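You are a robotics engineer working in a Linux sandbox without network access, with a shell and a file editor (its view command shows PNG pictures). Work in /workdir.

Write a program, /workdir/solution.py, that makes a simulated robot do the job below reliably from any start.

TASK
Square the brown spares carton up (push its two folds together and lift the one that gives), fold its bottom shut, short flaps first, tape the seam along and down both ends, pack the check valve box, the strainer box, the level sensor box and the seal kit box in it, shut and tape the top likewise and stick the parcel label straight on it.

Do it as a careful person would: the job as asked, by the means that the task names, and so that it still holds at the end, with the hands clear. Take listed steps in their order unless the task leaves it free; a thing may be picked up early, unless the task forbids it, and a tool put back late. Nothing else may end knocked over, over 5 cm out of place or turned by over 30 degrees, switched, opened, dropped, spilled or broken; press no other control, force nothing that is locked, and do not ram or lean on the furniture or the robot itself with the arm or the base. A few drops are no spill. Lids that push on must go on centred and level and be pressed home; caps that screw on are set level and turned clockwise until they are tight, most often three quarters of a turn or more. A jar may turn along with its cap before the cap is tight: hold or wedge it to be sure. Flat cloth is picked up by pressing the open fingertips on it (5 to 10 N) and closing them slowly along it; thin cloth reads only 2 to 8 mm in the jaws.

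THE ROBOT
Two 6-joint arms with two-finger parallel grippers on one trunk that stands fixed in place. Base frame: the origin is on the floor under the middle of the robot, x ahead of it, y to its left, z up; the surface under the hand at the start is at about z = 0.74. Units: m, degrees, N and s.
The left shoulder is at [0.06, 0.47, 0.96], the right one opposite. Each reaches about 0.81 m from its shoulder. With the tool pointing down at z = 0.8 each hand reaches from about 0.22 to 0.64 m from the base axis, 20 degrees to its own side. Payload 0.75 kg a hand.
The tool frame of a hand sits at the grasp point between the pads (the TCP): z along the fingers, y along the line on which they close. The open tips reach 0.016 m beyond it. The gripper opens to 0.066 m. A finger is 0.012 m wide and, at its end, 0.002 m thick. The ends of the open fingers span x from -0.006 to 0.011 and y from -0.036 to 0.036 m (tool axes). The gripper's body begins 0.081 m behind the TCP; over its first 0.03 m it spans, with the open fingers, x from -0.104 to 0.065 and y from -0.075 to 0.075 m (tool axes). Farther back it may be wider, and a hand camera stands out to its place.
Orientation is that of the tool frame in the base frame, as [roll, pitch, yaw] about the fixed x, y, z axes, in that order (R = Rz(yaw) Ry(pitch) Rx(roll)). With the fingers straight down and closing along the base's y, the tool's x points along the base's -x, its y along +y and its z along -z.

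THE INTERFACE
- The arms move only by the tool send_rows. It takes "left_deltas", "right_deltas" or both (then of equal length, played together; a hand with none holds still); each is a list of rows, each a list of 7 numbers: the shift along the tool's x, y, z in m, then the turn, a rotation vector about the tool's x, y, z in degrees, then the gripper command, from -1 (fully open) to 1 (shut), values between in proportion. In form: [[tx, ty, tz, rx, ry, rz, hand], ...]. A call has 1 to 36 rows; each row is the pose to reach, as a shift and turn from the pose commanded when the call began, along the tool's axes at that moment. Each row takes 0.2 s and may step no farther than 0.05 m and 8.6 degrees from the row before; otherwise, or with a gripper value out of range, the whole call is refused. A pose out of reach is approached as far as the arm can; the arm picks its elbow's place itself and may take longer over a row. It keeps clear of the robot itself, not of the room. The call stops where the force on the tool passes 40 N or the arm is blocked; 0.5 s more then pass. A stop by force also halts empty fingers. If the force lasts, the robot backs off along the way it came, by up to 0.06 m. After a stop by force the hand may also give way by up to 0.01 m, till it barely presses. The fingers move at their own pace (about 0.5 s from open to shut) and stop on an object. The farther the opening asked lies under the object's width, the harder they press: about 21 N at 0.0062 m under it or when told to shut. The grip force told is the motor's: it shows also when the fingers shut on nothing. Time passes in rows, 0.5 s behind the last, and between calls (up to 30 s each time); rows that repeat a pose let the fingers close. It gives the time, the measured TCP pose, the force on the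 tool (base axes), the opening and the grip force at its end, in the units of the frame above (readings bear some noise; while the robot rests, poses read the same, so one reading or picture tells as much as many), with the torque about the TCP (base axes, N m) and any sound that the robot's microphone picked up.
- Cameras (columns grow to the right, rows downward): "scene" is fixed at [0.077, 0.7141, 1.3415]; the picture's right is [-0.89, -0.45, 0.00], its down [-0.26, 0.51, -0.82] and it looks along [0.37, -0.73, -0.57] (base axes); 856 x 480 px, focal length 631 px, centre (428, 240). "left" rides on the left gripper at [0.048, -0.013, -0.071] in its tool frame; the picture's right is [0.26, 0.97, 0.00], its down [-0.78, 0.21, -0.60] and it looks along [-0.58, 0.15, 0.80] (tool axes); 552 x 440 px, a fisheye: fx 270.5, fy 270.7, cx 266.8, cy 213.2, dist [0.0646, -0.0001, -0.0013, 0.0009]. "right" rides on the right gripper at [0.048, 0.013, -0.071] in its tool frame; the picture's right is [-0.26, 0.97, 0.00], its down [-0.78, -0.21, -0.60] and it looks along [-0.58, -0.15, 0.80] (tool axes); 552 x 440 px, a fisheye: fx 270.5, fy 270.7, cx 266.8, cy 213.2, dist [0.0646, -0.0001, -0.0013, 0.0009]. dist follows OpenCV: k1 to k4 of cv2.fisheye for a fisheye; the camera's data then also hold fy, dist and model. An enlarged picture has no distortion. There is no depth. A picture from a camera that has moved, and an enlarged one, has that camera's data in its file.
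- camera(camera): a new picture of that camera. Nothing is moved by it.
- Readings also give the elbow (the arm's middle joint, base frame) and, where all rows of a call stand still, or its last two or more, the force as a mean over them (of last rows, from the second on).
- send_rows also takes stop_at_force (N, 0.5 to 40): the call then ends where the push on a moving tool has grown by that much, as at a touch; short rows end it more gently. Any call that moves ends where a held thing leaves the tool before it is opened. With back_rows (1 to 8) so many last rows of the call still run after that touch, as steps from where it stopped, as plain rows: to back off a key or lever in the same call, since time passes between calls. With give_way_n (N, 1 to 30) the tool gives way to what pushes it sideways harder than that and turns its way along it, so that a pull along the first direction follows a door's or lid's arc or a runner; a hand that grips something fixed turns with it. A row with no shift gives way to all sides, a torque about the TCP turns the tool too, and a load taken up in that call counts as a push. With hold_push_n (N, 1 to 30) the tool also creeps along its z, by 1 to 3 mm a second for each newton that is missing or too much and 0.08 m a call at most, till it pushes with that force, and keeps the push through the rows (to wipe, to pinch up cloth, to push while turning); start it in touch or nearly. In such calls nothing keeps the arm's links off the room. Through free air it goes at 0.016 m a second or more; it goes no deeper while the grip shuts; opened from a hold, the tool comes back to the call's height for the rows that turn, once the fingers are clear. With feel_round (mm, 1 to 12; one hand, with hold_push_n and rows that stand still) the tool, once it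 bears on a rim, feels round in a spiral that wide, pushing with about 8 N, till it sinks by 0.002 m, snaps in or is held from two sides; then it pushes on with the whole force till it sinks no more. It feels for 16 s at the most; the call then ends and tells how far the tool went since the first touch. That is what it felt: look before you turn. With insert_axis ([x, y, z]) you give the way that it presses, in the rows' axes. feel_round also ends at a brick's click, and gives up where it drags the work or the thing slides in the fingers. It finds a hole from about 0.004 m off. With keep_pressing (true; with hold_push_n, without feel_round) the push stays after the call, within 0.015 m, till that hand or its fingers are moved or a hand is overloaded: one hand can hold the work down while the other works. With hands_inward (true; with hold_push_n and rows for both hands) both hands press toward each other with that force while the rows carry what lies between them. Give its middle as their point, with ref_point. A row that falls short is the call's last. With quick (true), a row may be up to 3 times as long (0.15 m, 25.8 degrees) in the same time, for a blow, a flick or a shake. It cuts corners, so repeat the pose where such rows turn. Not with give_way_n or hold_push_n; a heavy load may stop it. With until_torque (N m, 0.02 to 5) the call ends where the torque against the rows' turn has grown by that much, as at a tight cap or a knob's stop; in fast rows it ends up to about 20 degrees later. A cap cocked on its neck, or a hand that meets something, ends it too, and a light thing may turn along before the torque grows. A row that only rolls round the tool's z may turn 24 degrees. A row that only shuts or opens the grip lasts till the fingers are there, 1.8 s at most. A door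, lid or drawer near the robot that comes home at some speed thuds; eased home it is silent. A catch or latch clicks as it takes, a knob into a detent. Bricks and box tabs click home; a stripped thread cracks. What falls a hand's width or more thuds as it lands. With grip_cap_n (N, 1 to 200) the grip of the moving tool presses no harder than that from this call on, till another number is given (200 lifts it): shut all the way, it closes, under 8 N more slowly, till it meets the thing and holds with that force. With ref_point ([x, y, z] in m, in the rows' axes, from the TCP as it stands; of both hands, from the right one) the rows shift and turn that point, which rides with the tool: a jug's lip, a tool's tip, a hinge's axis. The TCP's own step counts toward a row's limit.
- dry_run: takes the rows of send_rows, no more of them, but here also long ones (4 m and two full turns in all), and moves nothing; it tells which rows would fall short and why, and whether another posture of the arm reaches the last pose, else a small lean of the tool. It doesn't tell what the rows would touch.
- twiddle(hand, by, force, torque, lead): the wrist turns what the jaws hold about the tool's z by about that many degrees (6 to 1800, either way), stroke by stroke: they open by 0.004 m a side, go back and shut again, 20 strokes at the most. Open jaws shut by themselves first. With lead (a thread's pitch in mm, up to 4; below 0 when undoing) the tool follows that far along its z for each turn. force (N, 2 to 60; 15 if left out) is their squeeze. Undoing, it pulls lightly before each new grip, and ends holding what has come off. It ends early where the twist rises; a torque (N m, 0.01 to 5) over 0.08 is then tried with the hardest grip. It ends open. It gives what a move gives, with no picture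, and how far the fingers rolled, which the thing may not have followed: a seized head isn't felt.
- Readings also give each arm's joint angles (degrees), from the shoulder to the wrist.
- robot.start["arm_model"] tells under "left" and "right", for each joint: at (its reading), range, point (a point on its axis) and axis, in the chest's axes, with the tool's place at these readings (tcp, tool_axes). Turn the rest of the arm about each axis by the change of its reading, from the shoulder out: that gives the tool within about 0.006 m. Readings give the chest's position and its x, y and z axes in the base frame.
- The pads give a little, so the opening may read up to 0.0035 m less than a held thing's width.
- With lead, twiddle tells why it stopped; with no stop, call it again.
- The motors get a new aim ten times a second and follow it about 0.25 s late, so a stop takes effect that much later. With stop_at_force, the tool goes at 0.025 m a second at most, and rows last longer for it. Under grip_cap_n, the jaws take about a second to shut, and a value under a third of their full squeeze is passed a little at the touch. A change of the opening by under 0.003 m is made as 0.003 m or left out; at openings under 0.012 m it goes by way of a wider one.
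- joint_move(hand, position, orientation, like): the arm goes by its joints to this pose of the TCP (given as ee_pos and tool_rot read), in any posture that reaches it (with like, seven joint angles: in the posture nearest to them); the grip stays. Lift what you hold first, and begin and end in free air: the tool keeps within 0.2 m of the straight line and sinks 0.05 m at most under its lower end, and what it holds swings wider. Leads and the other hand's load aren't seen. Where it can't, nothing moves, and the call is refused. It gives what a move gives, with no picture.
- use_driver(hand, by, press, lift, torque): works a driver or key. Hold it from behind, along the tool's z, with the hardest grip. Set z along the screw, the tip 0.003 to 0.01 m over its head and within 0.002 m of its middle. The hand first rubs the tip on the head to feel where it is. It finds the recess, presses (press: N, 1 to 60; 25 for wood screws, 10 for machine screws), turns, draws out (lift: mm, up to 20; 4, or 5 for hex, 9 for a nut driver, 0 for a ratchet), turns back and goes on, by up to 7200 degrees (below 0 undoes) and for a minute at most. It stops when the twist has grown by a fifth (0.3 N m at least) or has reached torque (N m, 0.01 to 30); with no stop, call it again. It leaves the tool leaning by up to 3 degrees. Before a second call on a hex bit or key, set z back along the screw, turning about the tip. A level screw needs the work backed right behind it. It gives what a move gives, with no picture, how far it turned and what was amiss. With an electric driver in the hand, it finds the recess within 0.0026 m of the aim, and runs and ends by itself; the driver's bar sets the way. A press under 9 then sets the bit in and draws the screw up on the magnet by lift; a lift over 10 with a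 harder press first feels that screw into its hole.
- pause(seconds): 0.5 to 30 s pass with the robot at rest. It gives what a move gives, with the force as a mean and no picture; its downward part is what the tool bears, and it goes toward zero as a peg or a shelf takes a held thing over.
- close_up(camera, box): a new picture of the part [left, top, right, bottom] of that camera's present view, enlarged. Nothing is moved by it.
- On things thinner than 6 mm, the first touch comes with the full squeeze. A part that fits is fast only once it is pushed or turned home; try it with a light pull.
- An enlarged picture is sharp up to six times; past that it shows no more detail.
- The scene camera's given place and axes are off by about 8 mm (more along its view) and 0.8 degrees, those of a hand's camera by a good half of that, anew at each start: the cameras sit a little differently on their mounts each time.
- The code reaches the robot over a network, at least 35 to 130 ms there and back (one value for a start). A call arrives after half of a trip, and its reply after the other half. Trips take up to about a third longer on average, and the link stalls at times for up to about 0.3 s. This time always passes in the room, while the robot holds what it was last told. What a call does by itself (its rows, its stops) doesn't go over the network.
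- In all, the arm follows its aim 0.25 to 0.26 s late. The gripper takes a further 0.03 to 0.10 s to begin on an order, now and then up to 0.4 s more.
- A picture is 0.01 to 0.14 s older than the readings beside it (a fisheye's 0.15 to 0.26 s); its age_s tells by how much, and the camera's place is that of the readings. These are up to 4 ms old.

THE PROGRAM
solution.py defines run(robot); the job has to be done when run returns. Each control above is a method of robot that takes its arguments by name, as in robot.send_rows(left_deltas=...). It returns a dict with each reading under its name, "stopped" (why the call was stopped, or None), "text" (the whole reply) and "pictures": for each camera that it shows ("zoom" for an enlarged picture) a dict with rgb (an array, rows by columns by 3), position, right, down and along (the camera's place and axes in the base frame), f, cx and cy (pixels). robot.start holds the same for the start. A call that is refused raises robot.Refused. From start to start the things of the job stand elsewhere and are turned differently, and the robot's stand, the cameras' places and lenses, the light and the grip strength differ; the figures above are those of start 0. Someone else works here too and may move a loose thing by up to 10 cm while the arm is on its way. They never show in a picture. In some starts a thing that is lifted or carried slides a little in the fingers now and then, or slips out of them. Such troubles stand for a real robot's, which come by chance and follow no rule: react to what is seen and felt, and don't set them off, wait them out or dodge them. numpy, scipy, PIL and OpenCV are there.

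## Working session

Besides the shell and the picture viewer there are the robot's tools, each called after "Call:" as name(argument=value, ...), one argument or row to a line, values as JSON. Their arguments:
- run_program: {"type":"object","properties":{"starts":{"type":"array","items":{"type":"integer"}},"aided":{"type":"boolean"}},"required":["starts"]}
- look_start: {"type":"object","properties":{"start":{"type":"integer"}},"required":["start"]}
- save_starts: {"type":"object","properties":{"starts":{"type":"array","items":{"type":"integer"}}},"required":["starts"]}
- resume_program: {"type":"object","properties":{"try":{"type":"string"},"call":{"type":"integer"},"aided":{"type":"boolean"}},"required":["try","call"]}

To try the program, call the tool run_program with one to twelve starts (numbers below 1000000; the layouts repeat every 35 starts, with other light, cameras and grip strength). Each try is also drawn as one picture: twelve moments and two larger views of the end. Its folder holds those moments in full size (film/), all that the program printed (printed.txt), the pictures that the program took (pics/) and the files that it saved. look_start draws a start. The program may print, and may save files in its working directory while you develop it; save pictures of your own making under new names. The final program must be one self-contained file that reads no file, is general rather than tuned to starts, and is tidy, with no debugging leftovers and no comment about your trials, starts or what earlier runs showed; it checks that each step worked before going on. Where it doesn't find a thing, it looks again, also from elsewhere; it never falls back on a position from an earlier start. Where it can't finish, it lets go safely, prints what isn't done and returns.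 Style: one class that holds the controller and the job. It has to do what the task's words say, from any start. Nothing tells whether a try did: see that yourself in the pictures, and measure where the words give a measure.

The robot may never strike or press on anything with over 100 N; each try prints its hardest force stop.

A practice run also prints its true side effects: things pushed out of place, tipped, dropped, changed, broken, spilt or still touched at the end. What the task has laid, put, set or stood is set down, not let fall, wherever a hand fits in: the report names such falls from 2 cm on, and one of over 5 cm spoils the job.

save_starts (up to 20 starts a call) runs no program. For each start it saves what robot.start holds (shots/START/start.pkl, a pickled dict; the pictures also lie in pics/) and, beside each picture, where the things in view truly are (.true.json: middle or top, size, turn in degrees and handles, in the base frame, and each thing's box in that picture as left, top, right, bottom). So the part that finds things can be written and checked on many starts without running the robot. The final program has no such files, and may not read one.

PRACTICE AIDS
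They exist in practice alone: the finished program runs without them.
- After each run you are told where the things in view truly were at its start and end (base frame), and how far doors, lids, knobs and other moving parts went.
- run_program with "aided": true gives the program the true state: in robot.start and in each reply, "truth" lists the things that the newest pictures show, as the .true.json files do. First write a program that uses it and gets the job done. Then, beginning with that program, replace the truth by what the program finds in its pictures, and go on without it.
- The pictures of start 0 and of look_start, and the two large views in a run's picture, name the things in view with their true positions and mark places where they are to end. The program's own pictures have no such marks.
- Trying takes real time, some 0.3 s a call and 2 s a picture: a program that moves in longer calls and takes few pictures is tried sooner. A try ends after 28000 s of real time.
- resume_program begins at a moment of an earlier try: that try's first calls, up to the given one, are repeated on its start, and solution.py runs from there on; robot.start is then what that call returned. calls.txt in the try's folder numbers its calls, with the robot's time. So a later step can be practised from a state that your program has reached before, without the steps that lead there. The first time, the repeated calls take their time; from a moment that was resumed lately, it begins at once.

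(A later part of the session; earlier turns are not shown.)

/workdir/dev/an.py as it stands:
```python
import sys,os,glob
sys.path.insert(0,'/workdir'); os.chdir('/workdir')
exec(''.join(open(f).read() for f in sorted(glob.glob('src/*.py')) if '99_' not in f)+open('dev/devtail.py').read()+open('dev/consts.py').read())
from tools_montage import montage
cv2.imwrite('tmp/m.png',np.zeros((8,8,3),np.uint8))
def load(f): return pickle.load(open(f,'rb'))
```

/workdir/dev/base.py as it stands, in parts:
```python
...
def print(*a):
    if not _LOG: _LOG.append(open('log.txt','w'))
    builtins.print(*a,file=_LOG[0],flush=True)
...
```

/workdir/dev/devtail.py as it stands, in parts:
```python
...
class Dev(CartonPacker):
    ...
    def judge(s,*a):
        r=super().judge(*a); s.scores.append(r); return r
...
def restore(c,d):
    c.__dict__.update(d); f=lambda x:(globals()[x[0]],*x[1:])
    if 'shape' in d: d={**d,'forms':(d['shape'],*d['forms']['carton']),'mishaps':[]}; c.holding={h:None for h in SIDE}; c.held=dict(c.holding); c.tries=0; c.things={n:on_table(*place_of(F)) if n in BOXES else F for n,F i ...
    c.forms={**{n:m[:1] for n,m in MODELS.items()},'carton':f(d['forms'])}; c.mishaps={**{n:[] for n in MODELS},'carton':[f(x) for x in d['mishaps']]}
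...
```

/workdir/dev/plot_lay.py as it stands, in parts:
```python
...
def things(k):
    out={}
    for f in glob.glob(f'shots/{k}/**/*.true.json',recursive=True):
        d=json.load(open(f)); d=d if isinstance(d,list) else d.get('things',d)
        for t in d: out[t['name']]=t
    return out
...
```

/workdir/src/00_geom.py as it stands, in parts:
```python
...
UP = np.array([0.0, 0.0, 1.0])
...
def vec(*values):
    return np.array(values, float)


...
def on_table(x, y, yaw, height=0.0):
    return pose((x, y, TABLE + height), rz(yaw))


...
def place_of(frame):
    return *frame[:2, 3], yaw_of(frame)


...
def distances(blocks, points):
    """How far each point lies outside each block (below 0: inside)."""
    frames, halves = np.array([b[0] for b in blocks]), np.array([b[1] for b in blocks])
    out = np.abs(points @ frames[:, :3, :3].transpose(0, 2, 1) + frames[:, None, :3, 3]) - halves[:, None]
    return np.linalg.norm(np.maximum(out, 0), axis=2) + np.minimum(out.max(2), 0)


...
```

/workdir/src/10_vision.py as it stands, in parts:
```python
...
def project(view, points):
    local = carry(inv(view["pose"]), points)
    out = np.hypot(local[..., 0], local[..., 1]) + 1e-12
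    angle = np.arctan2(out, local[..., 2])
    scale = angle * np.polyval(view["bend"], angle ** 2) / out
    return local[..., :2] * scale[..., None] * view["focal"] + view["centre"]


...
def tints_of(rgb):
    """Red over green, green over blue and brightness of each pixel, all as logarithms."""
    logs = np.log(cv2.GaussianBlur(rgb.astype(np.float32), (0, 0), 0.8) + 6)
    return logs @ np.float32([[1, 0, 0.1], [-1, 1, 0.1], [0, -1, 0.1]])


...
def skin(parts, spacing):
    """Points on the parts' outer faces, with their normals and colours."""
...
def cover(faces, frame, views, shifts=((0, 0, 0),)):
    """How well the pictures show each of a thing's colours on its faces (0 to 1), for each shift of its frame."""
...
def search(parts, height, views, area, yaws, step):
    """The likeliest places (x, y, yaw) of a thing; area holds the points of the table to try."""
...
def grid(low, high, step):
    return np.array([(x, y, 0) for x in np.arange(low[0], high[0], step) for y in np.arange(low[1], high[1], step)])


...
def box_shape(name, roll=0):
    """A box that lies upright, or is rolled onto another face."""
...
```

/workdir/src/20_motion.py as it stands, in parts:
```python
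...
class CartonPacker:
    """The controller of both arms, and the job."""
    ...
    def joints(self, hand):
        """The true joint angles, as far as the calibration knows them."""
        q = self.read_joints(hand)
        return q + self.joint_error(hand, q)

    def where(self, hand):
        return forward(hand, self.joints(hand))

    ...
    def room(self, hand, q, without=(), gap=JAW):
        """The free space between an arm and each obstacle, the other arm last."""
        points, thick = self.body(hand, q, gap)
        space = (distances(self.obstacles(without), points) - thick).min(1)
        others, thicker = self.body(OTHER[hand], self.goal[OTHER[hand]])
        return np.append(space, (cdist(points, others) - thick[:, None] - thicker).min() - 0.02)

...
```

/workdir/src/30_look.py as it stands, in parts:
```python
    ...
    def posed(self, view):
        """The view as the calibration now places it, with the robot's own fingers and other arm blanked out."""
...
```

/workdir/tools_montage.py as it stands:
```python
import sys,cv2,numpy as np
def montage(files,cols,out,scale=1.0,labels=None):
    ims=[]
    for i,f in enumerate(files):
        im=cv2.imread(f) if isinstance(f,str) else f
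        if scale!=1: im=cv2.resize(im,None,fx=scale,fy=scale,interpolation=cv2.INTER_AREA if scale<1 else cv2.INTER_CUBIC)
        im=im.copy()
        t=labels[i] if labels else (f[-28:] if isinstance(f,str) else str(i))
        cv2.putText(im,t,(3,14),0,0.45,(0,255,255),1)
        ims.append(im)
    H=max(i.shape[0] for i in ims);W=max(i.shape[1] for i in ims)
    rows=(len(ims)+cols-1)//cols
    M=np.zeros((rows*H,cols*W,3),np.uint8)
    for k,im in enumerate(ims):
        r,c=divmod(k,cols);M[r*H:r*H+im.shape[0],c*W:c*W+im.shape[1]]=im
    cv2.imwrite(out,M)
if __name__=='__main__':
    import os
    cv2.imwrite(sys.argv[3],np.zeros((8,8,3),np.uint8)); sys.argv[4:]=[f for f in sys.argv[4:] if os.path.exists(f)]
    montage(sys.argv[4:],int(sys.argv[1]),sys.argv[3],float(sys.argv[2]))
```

View /workdir/tmp/m2.png

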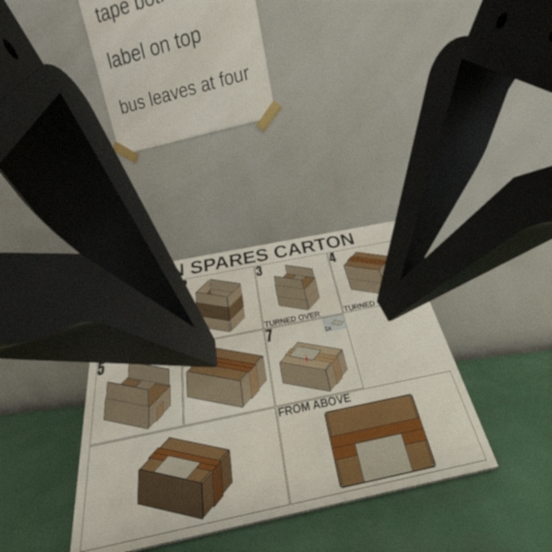

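```bash
cd /workdir && ./pm 056_start0 4 0.5 303 307 315 317 505 509 511 513; grep '^  <' runs/056_start0/log.txt | sed -n '/<26[5-9]>/,/<307>/p' | sed 's/le [^ ]* //; s/t90 w[0-9]* B.* T[^ ]*//' | cut -c1-120
```

```text
  <267> tape_sea41 re -0,1,-0 C 6,76,124 y1  ROLL true -150,2,143 thought -151,2,136
  <269> tape_sea43 re -2,-1,-2 C 6,76,124 y1  ROLL true -131,2,143 thought -132,1,135
  <271> tape_sea45 re -2,0,2 C 6,76,124 y1  ROLL true -126,-0,142 thought -125,1,137
  <273> tape_sea46 re 3,-2,0 C 6,76,124 y1  ROLL true -121,1,178 thought -118,-0,179
  <276> tape_sea47 re 1,-2,-0 C 6,76,124 y1  ROLL true -99,1,201 thought -100,-1,198
  <278> tape_sea48 re -0,1,6 C 6,76,124 y1  ROLL true -91,1,184 thought -95,-1,187
  <280> tape_sea49 re 3,2,6 C 6,76,124 y1  ROLL true -10,3,185 thought -14,0,187
  <282> tape_sea52 re 4,2,6 C 6,76,124 y1  ROLL true -8,2,185 thought -14,-1,187
  <284> tape_sea53 re 3,2,5 C 6,76,124 y1  ROLL true -8,2,185 thought -14,-0,187
  <286> tape_sea54 re 3,2,5 C 6,76,124 y1  ROLL true -8,2,185 thought -14,-0,187
  <289> tape_sea55 re 7,4,-8 C 6,76,124 y1  ROLL true 132,9,177 thought 130,6,181
  <292> tape_sea56 re 1,1,-0 C 6,76,124 y1  ROLL true 137,3,149 thought 139,2,153
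  <294> tape_sea58 re -2,-2,-1 C 3,75,124 y2  ROLL true 127,-3,139 thought 124,0,148
  <296> tape_sea59 re -1,-1,3 C -0,75,124 y2  ROLL true 127,-1,134 thought 122,-0,145
  <298> tape_sea60 re -1,-2,3 C -3,74,124 y3  ROLL true 127,-4,114 thought 119,-1,125
  <301> tape_sea61 re -9,-5,0 C -6,74,124 y4  ROLL true 134,-11,130 thought 114,-4,136
  <303> tape_sea62 re -0,1,2 C -6,74,124 y4  ROLL true 185,-9,132 thought 166,-0,137
  <305> tape_sea63 re -0,0,0 C -6,74,124 y4  ROLL true -60,8,276 thought -81,1,275
  <307> tape_sea64 re -1,0,1 C -6,74,124 y4  ROLL true -61,6,277 thought -81,1,276Traceback (most recent call last):
  File "/workdir/./pm", line 12, in <module>
    im=cv2.imread(F[int(a)]); w=int(640*scale); h=int(w*.62); k=min(w/im.shape[1],h/im.shape[0]) if im.shape[1]>700 else w/im.shape[1]
                  ~^^^^^^^^
KeyError: 317
```

View /workdir/tmp/m.png

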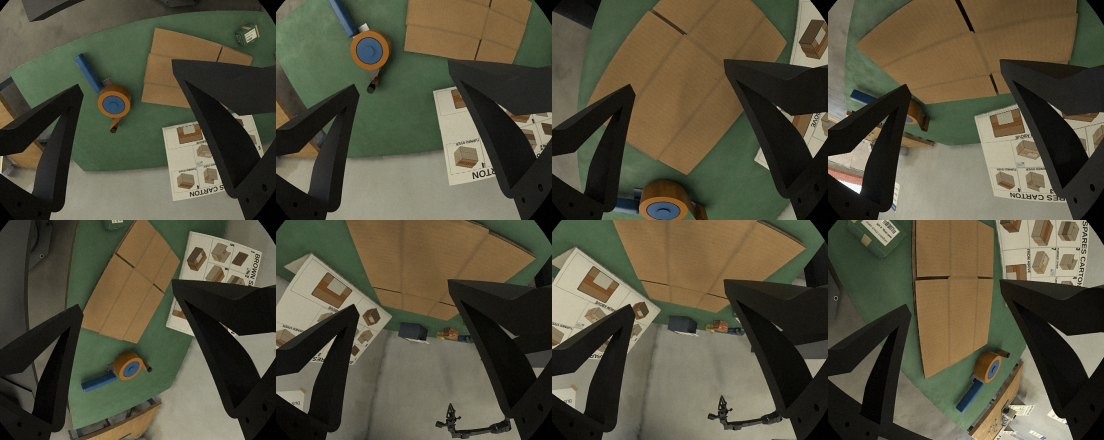

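```bash
cd /workdir && python3 - <<'EOF'
s=open('pm').read()
s=s.replace("im=cv2.imread(F[int(a)]);","a=str(min(F,key=lambda n:abs(n-int(a)-.1))); im=cv2.imread(F[int(a)]);")
open('pm','w').write(s)
EOF
./pm 056_start0 4 0.5 303 307 315 318 505 509 511 513
```

```text
(no output)
```

View /workdir/tmp/m.png

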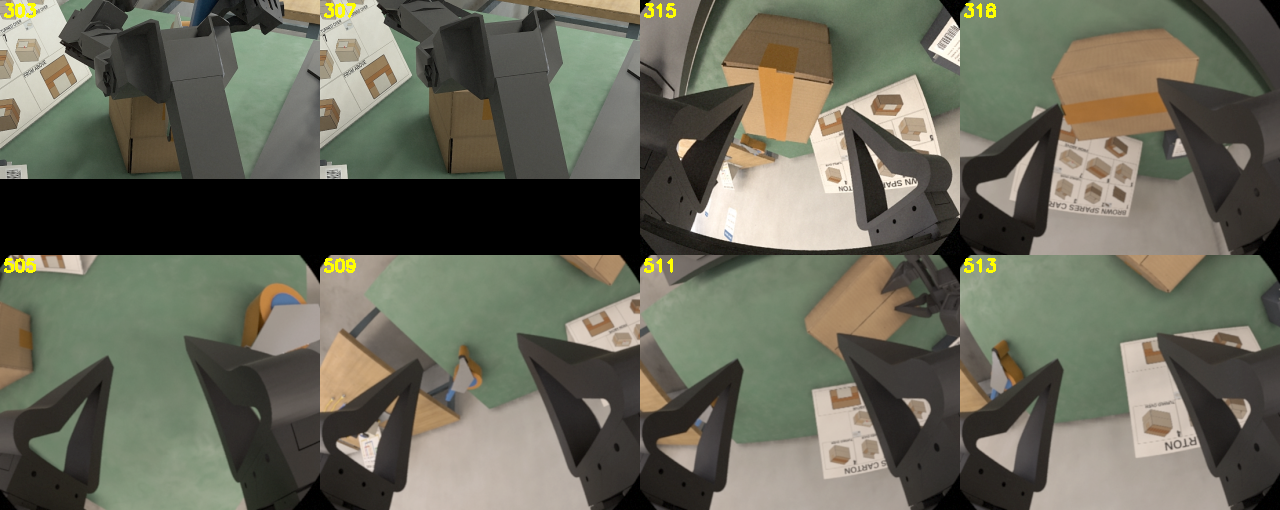

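```bash
cd /workdir && grep '^  <' runs/056_start19/log.txt | grep turn_ove | sed 's/ B[-0-9./]* T[-0-9./]*//' | cut -c1-120; echo; grep '^  <' runs/056_start33/log.txt | grep turn_ove | head -8| sed 's/ B[-0-9./]* T[-0-9./]*//' | cut -c1-120; ./pm 056_start19 4 0.5 196 198 200 202 255 257 259 261
```

```text
  <192> turn_ove25 le 1,0,1 re -1,0,1 C 1,0,0 y1 t0 w84 
  <194> turn_ove27 le 1,1,0 re -1,0,0 C 1,0,0 y1 t0 w88 
  <196> turn_ove28 le 2,0,-0 re -2,-1,0 C 1,-1,0 y1 t0 w90 
  <198> turn_ove29 le -6,8,-4 re 7,6,-3 None w80 
  <200> turn_ove30 le -9,6,-1 re 9,8,-0 C 25,14,0 y-0 t0 w80 
  <202> turn_ove31 le -8,6,5 re 11,7,17 None w81 
  <204> turn_ove32 le -1,-0,-1 re -0,-3,11 None w71 
  <206> turn_ove33 le -1,-0,-3 re 0,-0,2 None w64 
  <251> turn_ove25 le 0,-0,0 re 0,-0,1 C 2,1,1 y0 t0 w90 
  <253> turn_ove27 le 1,-0,2 re -1,-0,-0 C 2,1,1 y0 t0 w90 
  <255> turn_ove28 le 2,0,-0 re -2,-1,0 C 2,0,1 y0 t0 w90 
  <257> turn_ove29 le -6,7,-4 re 6,5,-2 C -30,20,1 y7 t0 w80 
  <259> turn_ove30 le -9,8,1 re 8,8,0 C -30,20,1 y7 t0 w80 
  <261> turn_ove31 le -8,6,5 re 9,4,18 C -25,18,1 y7 t0 w81 
  <263> turn_ove32 le 0,-2,-1 re -0,-3,12 C -17,12,1 y6 t0 w72 
  <265> turn_ove33 le -0,-1,-3 re 0,-2,3 C -17,12,1 y6 t0 w62 
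  <309> turn_ove25 le 1,1,-0 re -1,-1,2 C 1,0,1 y1 t0 w91 
  <312> turn_ove27 le -0,0,-0 re -0,1,-1 C 1,0,1 y1 t0 w91 
  <314> turn_ove28 le 3,-1,-2 re -2,2,-1 C 1,0,1 y1 t0 w90 
  <316> turn_ove29 le 3,-2,-9 re -2,-1,-4 C 2,-1,170 y1 t1 w88 
  <318> turn_ove30 le -7,9,2 re 6,3,1 C -35,75,3 y-8 t15 w81 
  <320> turn_ove31 le -8,7,5 re 3,-4,8 C -0,90,0 y-11 t1 w60 
  <322> turn_ove32 le -1,-2,-1 re -1,-5,4 C -5,84,1 y-13 t0 w58 
  <324> turn_ove33 le -1,-1,-2 re -2,-3,-2 C -24,66,1 y-21 t1 w53 

  <163> turn_ove25 le 1,-1,-1 re 0,1,0 C 1,-3,-0 y0 t0 w86 
  <165> turn_ove27 le 1,-1,-0 re -0,-2,-0 C 1,-3,-0 y0 t0 w89 
  <167> turn_ove28 le 3,-1,-2 re -3,-2,-0 C 0,-3,-0 y-1 t0 w90 
  <169> turn_ove29 le 4,-2,-8 re -2,-1,-1 C 2,-2,170 y-1 t2 w89 
  <171> turn_ove30 le -6,5,-1 re 9,9,-0 C 38,53,123 y29 t58 w87 
  <173> turn_ove31 le -5,3,4 re 10,8,1 C 62,53,122 y33 t90 w89 
  <175> turn_ove32 le -1,-1,-3 re 0,-0,0 C 62,53,122 y33 t90 w89 
  <177> turn_ove33 le -2,-0,-2 re 1,-1,-0 C 62,53,122 y33 t90 w89 
```

View /workdir/tmp/m.png

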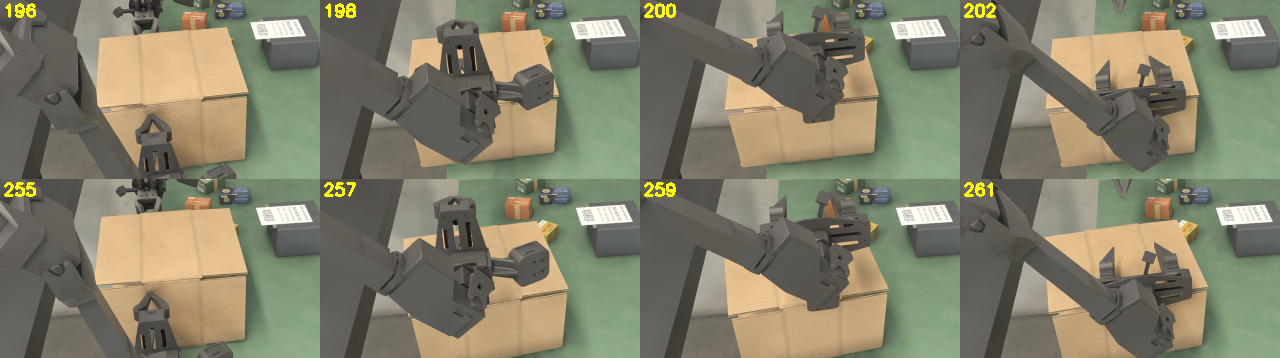

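```bash
cd /workdir && ./lg2 056_start14 | grep -v ' sur ' | sed 's/tape_sea/t/; s#\(\([0-9]*/\)\{4\}\)[0-9/]*#\1..#' | awk '/^ ~/{printf "%s:%s%s ",$3,$4,$5; next}{print}' | grep -v 'check \(clo\|ins\).*NO' | head -100 | cut -c1-140
```

```text
 TROUBLE 48 the check valve is nowhere to be seen ['survey1214', 'inspect1166']
 TROUBLE 95 the check valve is nowhere to be seen ['survey1214', 'inspect1166']
 TROUBLE 142 the check valve is nowhere to be seen ['survey1214', 'inspect1166']
 TROUBLE 189 the check valve is nowhere to be seen ['survey1214', 'inspect1166']
== survey tries 5 call 228 t 640 wall 726
leaflet 230
 places [(0.42, -0.18, 92), (0.38, -0.09, 93), (0.36, -0.05, 100)] edge 0.228
 [234] level clo 58 mv -0,-1,2 err -0,-6,-2,-1
 [239] level con 57 mv -0,0,0 err -1,-6,-3,-1
 [250] strai clo 14/19/19/51 mv 3,6,-19 err 3,-6,-3,-0
 [252] strai clo 48/49/49/7 mv 0,-1,180 err 2,-6,-2,-0
 [254] strai clo 49/49/48/5 mv 0,1,-0 err 3,-5,-3,-0
 [259] strai con 45/14/14/44 mv -1,-1,-0 err 2,-6,-3,-0
 [272] check clo 37/1/0/2 mv 5,-0,0 err -2,2,2,-0
 [276] check con 41/1/0/0 mv -2,-0,0 err -4,2,1,0
 [291] carto clo 77 mv -1,0,0 err -2,-4,1,0
 [304] carto clo 80 mv -4,-4,-0 err -1,-3,1,-0
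 [344] carto ins 86 mv -12,-1,1 err -1,-4,4,0 form [84] w85 B0/0/0/0 T./0/0/-0
== square tries 1 call 344 t 817 wall 921
 [348] carto clo 74 mv 1,-1,-0 err -0,-5,3,0 form [84] w85 B./0/0/0 T./0/0/-0
 [369] carto ins 17/69 mv -18,-25,-10 err -3,-5,1,0 form [68] w65 B0/0/0/0 T1/2/0/-0
 [373] carto ins 87 mv -0,1,-0 err -3,-4,3,-0 form [65] w65 B0/0/0/0 T./2/0/-0
 [377] carto clo 59 mv 1,1,0 err -2,-4,1,-0 form [65] w65 B0/0/0/. T1/2/0/.
 [405] carto ins 87 mv -8,-2,1 err -2,-4,1,0 form [90] w90 B0/0/0/0 T1/2/0/-0
 [409] carto clo 67 mv 1,-0,-0 err -1,-4,3,0 form [89] w90 B0/0/0/0 T./2/0/-0
 [431] carto ins 1/5/88 mv -37,31,2 err -3,-4,4,0 form [64] w63 B1/0/-0/0 T1/2/0/-0
 [435] carto ins 92 mv 0,2,-0 err -3,-3,4,0 form [63] w63 B1/0/-0/0 T./2/0/-0
 [439] carto clo 70 mv 1,-2,0 form [64] w63 B1/0/-0/0 T1/2/0/-0
 STOP 447 square_u38 stopped in row 7 (left hand): the force on the tool passed its limit at 40 N (the readings are from after the 
 [471] carto ins 85 mv -4,4,-1 err -3,-4,2,-0 form [91] w91 B1/-1/0/0 T1/2/0/-0
 [475] carto clo 62 mv 2,-2,-1 err -0,-5,3,-1 form [91] w91 B1/-1/0/0 T./2/0/-0
 [496] carto ins 73 mv -2,0,1 err -2,-4,-0,0 form [1, 1, -4, 1] w89 B1/-1/0/0 T./1/0/-0
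== stand tries 3 call 496 t 1053 wall 1203
 [500] carto clo 78 mv 2,-0,-0 err -1,-4,-0,-0 form [1, 1, -2, 0] w89 B1/-1/0/0 T././0/-0
 [518] carto ins 76 mv -0,1,1 err -2,-4,-1,0 form [2, 1, -4, 84] w88 B1/-1/88/88 T./1/0/-0
== shortsb tries 1 call 518 t 1114 wall 1269
 [522] carto clo 59 mv 1,-0,-0 err -1,-4,-1,-0 form [2, 0, -3, 84] w88 B1/-1/88/88 T././0/-0
 [553] carto ins 85 mv -1,2,-3 err -3,-3,1,0 form [2, 90, 89, 90] w87 B90/90/90/90 T2/-1/0/.
 [555] gun clo 66 mv 1,1,-0 err 6,1,0,1
 [568] held -45,-12,-7 [-2.3 -0.7  1.8] roller mv 1,-10,-1 err c 4,-0,-3 h 3,3,-2
t45:1rip t46:2rip t49:2rip t52:1rip t55:4rip t58:1rip t59:1rip t63:1snap  [620] carto ins 46/40/46/11/.. mv 1,-0,-1 err -3,-3,1,-1 form [2, 
 [620] tape 1.00
 [622] tape 1.00
 [624] tape 1.00
== tapeb tries 1 call 624 t 1328 wall 1546
 [628] carto clo 44/34/12/7/.. mv -1,-1,1 err -4,-4,1,1 form [3, 90, 92, 90] w87 B90/90/90/90 T./-0/0/-0
 [650] carto ins 55 mv -3,-1,-3 err -2,-4,-1,-0 form [-3, -1, -2, 0] w87 B90/90/90/90 T1/-0/0/-0
 [650] tape 0.00
== flip tries 1 call 650 t 1380 wall 1606
 [654] carto clo 40/10/28/5 mv -1,-1,0 err -3,-5,-0,0 form [-4, -2, 0, 0] w87 B90/90/90/. T1/-0/0/-0
 [668] carto ins 60 mv 3,2,0 err -2,-4,2,0 form [-3, -42, -45, 0] w87 B90/./90/90 T-42/-41/0/-0
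== splay tries 1 call 668 t 1418 wall 1641
 [671] check clo 47/47/11/13/.. mv -1,0,1 err -5,1,1,0
 [675] check con 23/23/10/8/.. mv -0,-1,-1 err -5,1,1,-0
 [688] check clo 37/37/8/11/.. mv -103,35,-12 err -106,31,1,-12
 [694] check ins 0/0/0/4/.. mv 104,-11,12 err -6,-1,1,-0
 [696] check clo 42/42/10/9/.. mv 2,1,1 err -4,-1,1,1
 [699] check con 32/32/5/7/.. mv -1,-0,-0 err -5,-1,1,1
 [718] strai clo 58 mv 1,1,1 err 5,-1,-3,1
 [721] strai con 54/54/54/54/.. mv 1,-0,-0 err 6,-2,-3,1
 [739] level clo 62 mv 1,-3,0 err -7,0,-3,-1
 [744] level con 64 mv -0,1,0 err -7,1,-4,-1
 [764] seal  clo 58 mv 2,-1,-0 err -6,-3,-1,-0
 [769] seal  con 37/37/5/5 mv -1,-0,0 err -6,-3,-3,-0
 [791] carto ins 67 mv -18,0,-8 err -1,-4,2,0 form [-2, -43, -46, 0] w87 B90/90/90/90 T-41/-41/-1/-0
 [791] in check True
 [791] in strai True
 [791] in level True
 [791] in seal  True
== pack tries 1 call 791 t 1604 wall 1837
 [795] carto clo 60 mv 1,-0,-0 err 0,-5,3,0 form [-2, -43, -45, -1] w87 B././90/90 T-41/-41/-1/-0
 [812] carto ins 75 mv 7,5,0 err -1,-5,1,0 form [-2, -44, -44, 86] w87 B90/90/90/90 T-41/-41/77/83
== shortst tries 1 call 812 t 1666 wall 1905
 [816] carto clo 64 mv 1,2,-0 err -0,-3,-1,0 form [-2, -41, -43, 86] w87 B././90/90 T-41/-41/77/83
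 STOP 826 fold_lon16 stopped in row 28 (left hand): the force on the tool passed its limit at 40 N (the readings are from after the
 STOP 827 fold_lon16 stopped in row 6 (right hand): the arm was blocked; the commanded pose is now the measured one
 TROUBLE 827 stopped in row 6 (right hand): the arm was blocked; the commanded pose ['shut_and1923', 'fold_lon1464', 'both981']
 [840] carto ins 10/10/7/50/.. mv 31,-6,-30 err 2,-5,-0,0 form [-1, -24, -14, 78] w89 B90/90/90/90 T-10/4/77/83
 TROUBLE 841 the right hand cannot work at [ 0.3   -0.131  0.8  ] ['shut_and1921', 'fold_sho1437', 'line_up977']
 [847] carto ins 50/29/17/55/.. mv 0,1,-0 err 2,-5,1,0 form [-1, -15, -12, 80] w89 B./90/90/90 T-10/4/77/83
 TROUBLE 848 the right hand cannot work at [ 0.299 -0.13   0.801] ['shut_and1921', 'fold_sho1437', 'line_up977']
 [854] carto ins 67 mv -0,0,0 err 2,-4,0,0 form [-1, 3, -13, 82] w89 B./90/90/90 T-10/4/77/83
 TROUBLE 855 the right hand cannot work at [ 0.299 -0.13   0.801] ['shut_and1921', 'fold_sho1437', 'line_up977']
 [861] carto ins 66 mv 0,1,0 err 2,-4,-1,0 form [-1, 4, -13, 82] w89 B./90/90/90 T-10/4/77/83
 TROUBLE 862 the right hand cannot work at [ 0.299 -0.13   0.8  ] ['shut_and1921', 'fold_sho1437', 'line_up977']
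 [868] carto ins 68 mv 0,-1,-0 err 2,-5,0,0 form [-1, 3, -12, 83] w89 B./90/90/90 T-10/4/77/83
 TROUBLE 869 the right hand cannot work at [ 0.3   -0.13   0.801] ['shut_and1921', 'fold_sho1437', 'line_up977']
 [875] carto ins 71 mv -0,0,-0 err 2,-5,-0,0 form [-1, 3, -12, 84] w89 B./90/90/90 T-10/4/77/83
FAILED tapet RuntimeError('gave up') []
== failed tries 6 call 875 t 1785 wall 2024
```

```bash
cd /workdir && grep '^  <' runs/056_start14/log.txt | sed -n '/<67[0-9]>/,/<81[0-9]>/p' | sed 's/ B[-0-9./]* T/ T/; s/ t90 w8.//' | cut -c1-100 | grep -v 'pack' ; grep '^  <' runs/056_start14/log.txt | grep pack | awk '{printf "%s %s %s %s %s | ",$1,$2,$4,$8,$9} NR%4==0{print ""}';  ./pm 056_start14 4 0.5 675 688 694 789 791 810 812 840
```

```text
<707> pack15 -1,1,2 -44,-91,48 y-12 | <711> pack17 1,1,0 -43,-90,48 y-13 | <713> pack19 1,-1,2 -40,-82,65 y-13 | <716> pack22 2,-3,-4 -33,-80,48 y-12 | 
<727> pack15 0,0,1 -33,-80,48 y-12 | <729> pack17 0,-1,2 -32,-79,48 y-12 | <734> pack19 -3,-2,5 -27,-75,48 y-10 | <737> pack22 -3,1,1 -24,-71,48 y-9 | 
<752> pack15 0,1,1 -24,-71,48 y-9 | <754> pack17 0,-2,2 -24,-71,48 y-9 | <759> pack19 -2,-0,5 -24,-70,52 y-9 | <762> pack22 -2,2,-2 -24,-67,48 y-9 | 
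<777> pack15 1,2,1 -24,-67,48 y-9 | <779> pack17 -2,1,2 -24,-67,48 y-9 | <784> pack19 -0,-2,8 -24,-67,48 y-9 | <787> pack22 2,-3,1 -24,-72,48 y-8 | 
```

View /workdir/tmp/m.png

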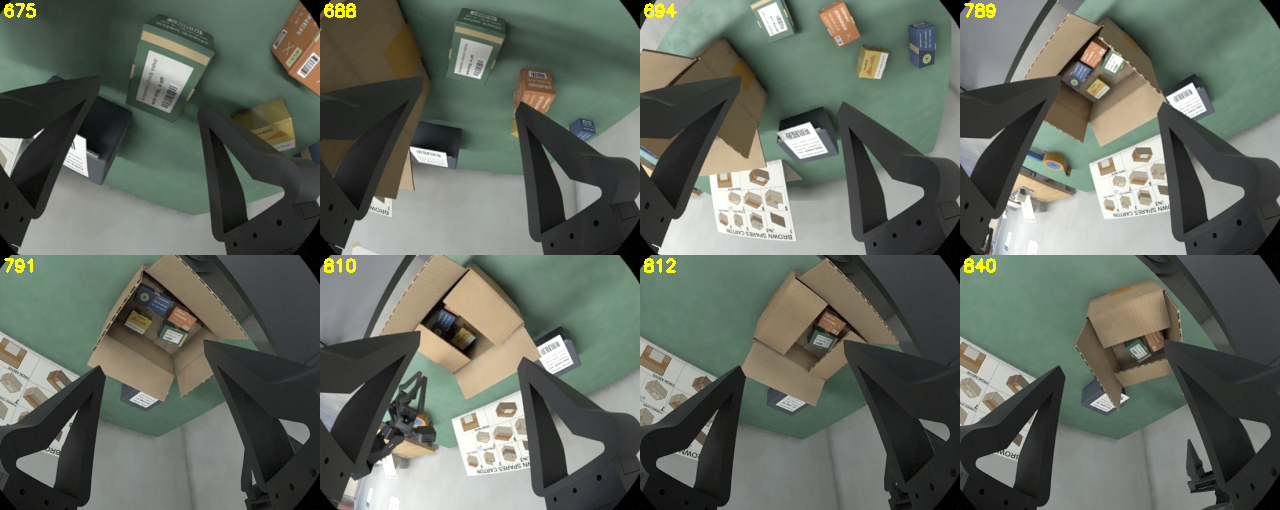

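```bash
cd /workdir && sed -n 669,700p runs/056_start14/calls.txt | awk '{printf "%s:%s%s ",$1,$2,substr($4,1,4)}'; echo; ls runs/056_start14/r06[6-9]* ; cat > tmp/a.py <<'EOF'
exec(open('/workdir/dev/an.py').read())
def state(f):
    d,name,views=load(f); c=Dev.__new__(Dev); restore(c,d); return c,name,views
for f in sorted(glob.glob('runs/056_start14/r06[6-9]*'))[:8]:
    c,name,views=state(f); print(f[-13:],'goal',c.goal['left'].round(),'joints',c.joints('left').round(),'tcp',c.where('left')[:3,3].round(3),'box',np.round(place_of(c.things['check valve']),3),'carton',np.round(place_of(c.carton),3),'room',c.room('left',c.goal['left']).round(3))
EOF
python3 tmp/a.py
```

```text
669:1421.9send 670:1425.9send 671:1425.9came 672:1428.2send 673:1429.2send 674:1430.2send 675:1430.2came 676:1432.9send 677:1433.8send 678:1434.8send 679:1435.8send 680:1437.4send 681:1439.2send 682:1441.0send 683:1442.4send 684:1444.2send 685:1445.8send 686:1447.8send 687:1449.4send 688:1449.4came 689:1451.9send 690:1452.0came 691:1454.2send 692:1454.2came 693:1456.2send 694:1456.3came 695:1459.1send 696:1459.2came 697:1461.6send 698:1462.5send 699:1462.6came 700:1465.2send 
runs/056_start14/r0668cart.pkl
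runs/056_start14/r0671chec.pkl
runs/056_start14/r0675chec.pkl
runs/056_start14/r0688chec.pkl
runs/056_start14/r0690chec.pkl
runs/056_start14/r0692chec.pkl
runs/056_start14/r0694chec.pkl
runs/056_start14/r0696chec.pkl
runs/056_start14/r0699chec.pkl
r0668cart.pkl goal [58. 17. 65.  0. 88. -2.] joints [58. 17. 65.  0. 87. -2.] tcp [0.311 0.062 1.07 ] box [   0.48     0.14  -178.157] carton [ 0.362 -0.053 97.034] room [0.315 0.236 0.147 0.503 0.324 0.3   0.351 0.403 0.299 0.301 0.673 0.737 0.735 0.018]
r0671chec.pkl goal [39. 26. 96. -1. 39. 43.] joints [39. 26. 96. -2. 39. 43.] tcp [0.457 0.156 0.855] box [   0.48     0.14  -178.157] carton [ 0.361 -0.051 97.067] room [0.091 0.196 0.033 0.346 0.101 0.069 0.081 0.166 0.056 0.061 0.678 0.756 0.739 0.576]
r0675chec.pkl goal [38. 36. 89. -2. 36. 44.] joints [38. 36. 89. -2. 36. 44.] tcp [0.482 0.141 0.806] box [   0.481    0.14  -177.582] carton [ 0.361 -0.051 97.067] room [0.042 0.208 0.002 0.304 0.068 0.033 0.053 0.149 0.042 0.01  0.648 0.728 0.708 0.581]
r0688chec.pkl goal [ 60.  15. 117. -32.  37.  74.] joints [ 60.  15. 117. -32.  37.  74.] tcp [0.318 0.144 0.854] box [  0.34    0.14  170.314] carton [ 0.361 -0.051 97.067] room [0.094 0.06  0.023 0.451 0.235 0.204 0.16  0.219 0.073 0.681 0.75  0.754 0.06  0.542]
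r0690chec.pkl goal [46. 39. 69. -3. 67. 25.] joints [46. 38. 69. -3. 67. 25.] tcp [0.437 0.087 0.874] box [  0.436   0.088 157.869] carton [ 0.361 -0.051 97.067] room [ 0.114  0.199 -0.025  0.297  0.109  0.077  0.143  0.237  0.11   0.599  0.674  0.658  0.07   0.485]
r0692chec.pkl goal [44. 24. 91.  0. 55. -2.] joints [44. 24. 91.  0. 56. -1.] tcp [0.407 0.133 0.888] box [  0.436   0.088 157.869] carton [ 0.361 -0.051 97.067] room [0.131 0.183 0.021 0.36  0.14  0.115 0.135 0.209 0.099 0.64  0.72  0.7   0.088 0.512]
r0694chec.pkl goal [44. 11. 95.  0. 64. -2.] joints [44. 12. 94.  0. 64. -2.] tcp [0.38  0.162 0.959] box [  0.436   0.088 157.869] carton [ 0.361 -0.051 97.067] room [0.204 0.198 0.077 0.43  0.213 0.194 0.194 0.237 0.165 0.7   0.776 0.759 0.17  0.511]
r0696chec.pkl goal [ 60.  15. 116. -31.  37.  73.] joints [ 60.  15. 116. -31.  37.  72.] tcp [0.321 0.141 0.854] box [  0.343   0.137 169.648] carton [ 0.361 -0.051 97.067] room [0.095 0.064 0.021 0.448 0.23  0.2   0.158 0.219 0.073 0.678 0.748 0.752 0.06  0.539]
```

```bash
cd /workdir && cat >> dev/an.py <<'EOF'
exec(open('pm').read().split("if __name__")[0].split('\n',2)[2])
def state(f):
    d,name,views=load(f); c=Dev.__new__(Dev); restore(c,d); F=files(f.split('/')[-2]); out=[]
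    for v in views:
        v=dict(v); v['rgb']=cv2.imread(F[v['n']])[...,::-1]; v['tints']=tints_of(v['rgb'])-c.table_tint[v['hand']]; out.append(c.posed(v))
    return c,name,out
def truth(views):
    T={}
    for v in views: T.update(v['T'])
    return T
EOF
cat > tmp/a.py <<'EOF'
exec(open('/workdir/dev/an.py').read())
for f in ['runs/056_start21/r0039chec.pkl','runs/056_start18/r0038chec.pkl','runs/056_start19/r0076chec.pkl']:
    c,name,views=state(f); views=views[:4]; t=truth(views).get('check valve box'); print(f,len(views),t and (t['centre'],t['yaw']))
    if not t: continue
    step=.009; parts=box_shape(name)
    print(' at truth',CartonPacker.judge(c,name,(*t['centre'][:2],t['yaw']),c.forms[name],views)[0])
    faces=skin(parts,step*1.3); print(' faces',len(faces[0]),np.unique(faces[2],return_counts=True))
    print(' cover at truth',cover(faces,on_table(*t['centre'][:2],t['yaw']),views))
    area=grid((0.2,-.85),(.9,.65),step); near=area[np.linalg.norm(area[:,:2]-t['centre'][:2],axis=1)<.012]
    print(' near',np.round([cover(faces,on_table(0,0,y),views,near).max() for y in np.round(t['yaw']/15)*15+vec(-15,0,15,180)],2))
    for g in search(parts,0,views,area[distances([c.tabletop],area+UP*.745)[0]<0],np.arange(0,360,15.),step): print('  guess',np.round(g,3),cover(faces,on_table(*g),views))
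EOF
OMP_NUM_THREADS=1 timeout 300 python3 tmp/a.py
```

```text
runs/056_start21/r0039chec.pkl 4 ([0.398, 0.332, 0.757], -56.0)
 at truth 0.4528516851019956
 faces 60 (array([7, 9]), array([57,  3]))
 cover at truth [0.6743]
 near [0.53 0.64 0.6  0.24]
  guess [ 0.353 -0.31  60.   ] [0.7369]
  guess [ 0.353 -0.292  0.   ] [0.6893]
  guess [  0.38  -0.31 120.  ] [0.6881]
runs/056_start18/r0038chec.pkl 4 ([0.625, 0.08, 0.757], -113.0)
 at truth 0.19694639359974364
 faces 60 (array([7, 9]), array([57,  3]))
 cover at truth [0.3541]
 near [0.46 0.51 0.58 0.22]
  guess [  0.236  -0.076 225.   ] [0.7222]
  guess [  0.299   0.014 150.   ] [0.6713]
  guess [  0.83    0.005 300.   ] [0.6634]
runs/056_start19/r0076chec.pkl 1 ([0.457, 0.033, 0.757], 175.0)
 at truth 0.4482997051723233
 faces 60 (array([7, 9]), array([57,  3]))
 cover at truth [0.8689]
 near [0.68 0.44 0.54 0.32]
  guess [  0.38   -0.013 330.   ] [0.7835]
  guess [  0.434   0.257 330.   ] [0.7648]
  guess [ 0.371 -0.04  15.   ] [0.7336]
```

```bash
cd /workdir && cat > tmp/a.py <<'EOF'
exec(open('/workdir/dev/an.py').read())
ims=[]
for f in ['runs/056_start14/r0675chec.pkl','runs/056_start14/r0696chec.pkl','runs/056_start33/r0048chec.pkl','runs/056_start33/r0351chec.pkl','runs/056_start19/r0106chec.pkl','runs/056_start33/r0072seal.pkl','runs/056_start33/r0059leve.pkl','runs/056_start19/r0052stra.pkl']:
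    c,name,views=state(f); v=views[0]; t=truth(views)[name+' box']; u=project(v,np.array(t['centre'])).astype(int); w=75
    im=cv2.copyMakeBorder(v['rgb'][...,::-1].copy(),w,w,w,w,0)[u[1]:u[1]+2*w,u[0]:u[0]+2*w]; ims.append(cv2.resize(np.uint8(255*(im/255)**.7),(270,270),interpolation=cv2.INTER_CUBIC))
cv2.imwrite('tmp/m.png',np.vstack([np.hstack(ims[:4]),np.hstack(ims[4:])]))
EOF
OMP_NUM_THREADS=1 timeout 300 python3 tmp/a.py
```

```text
(no output)
```

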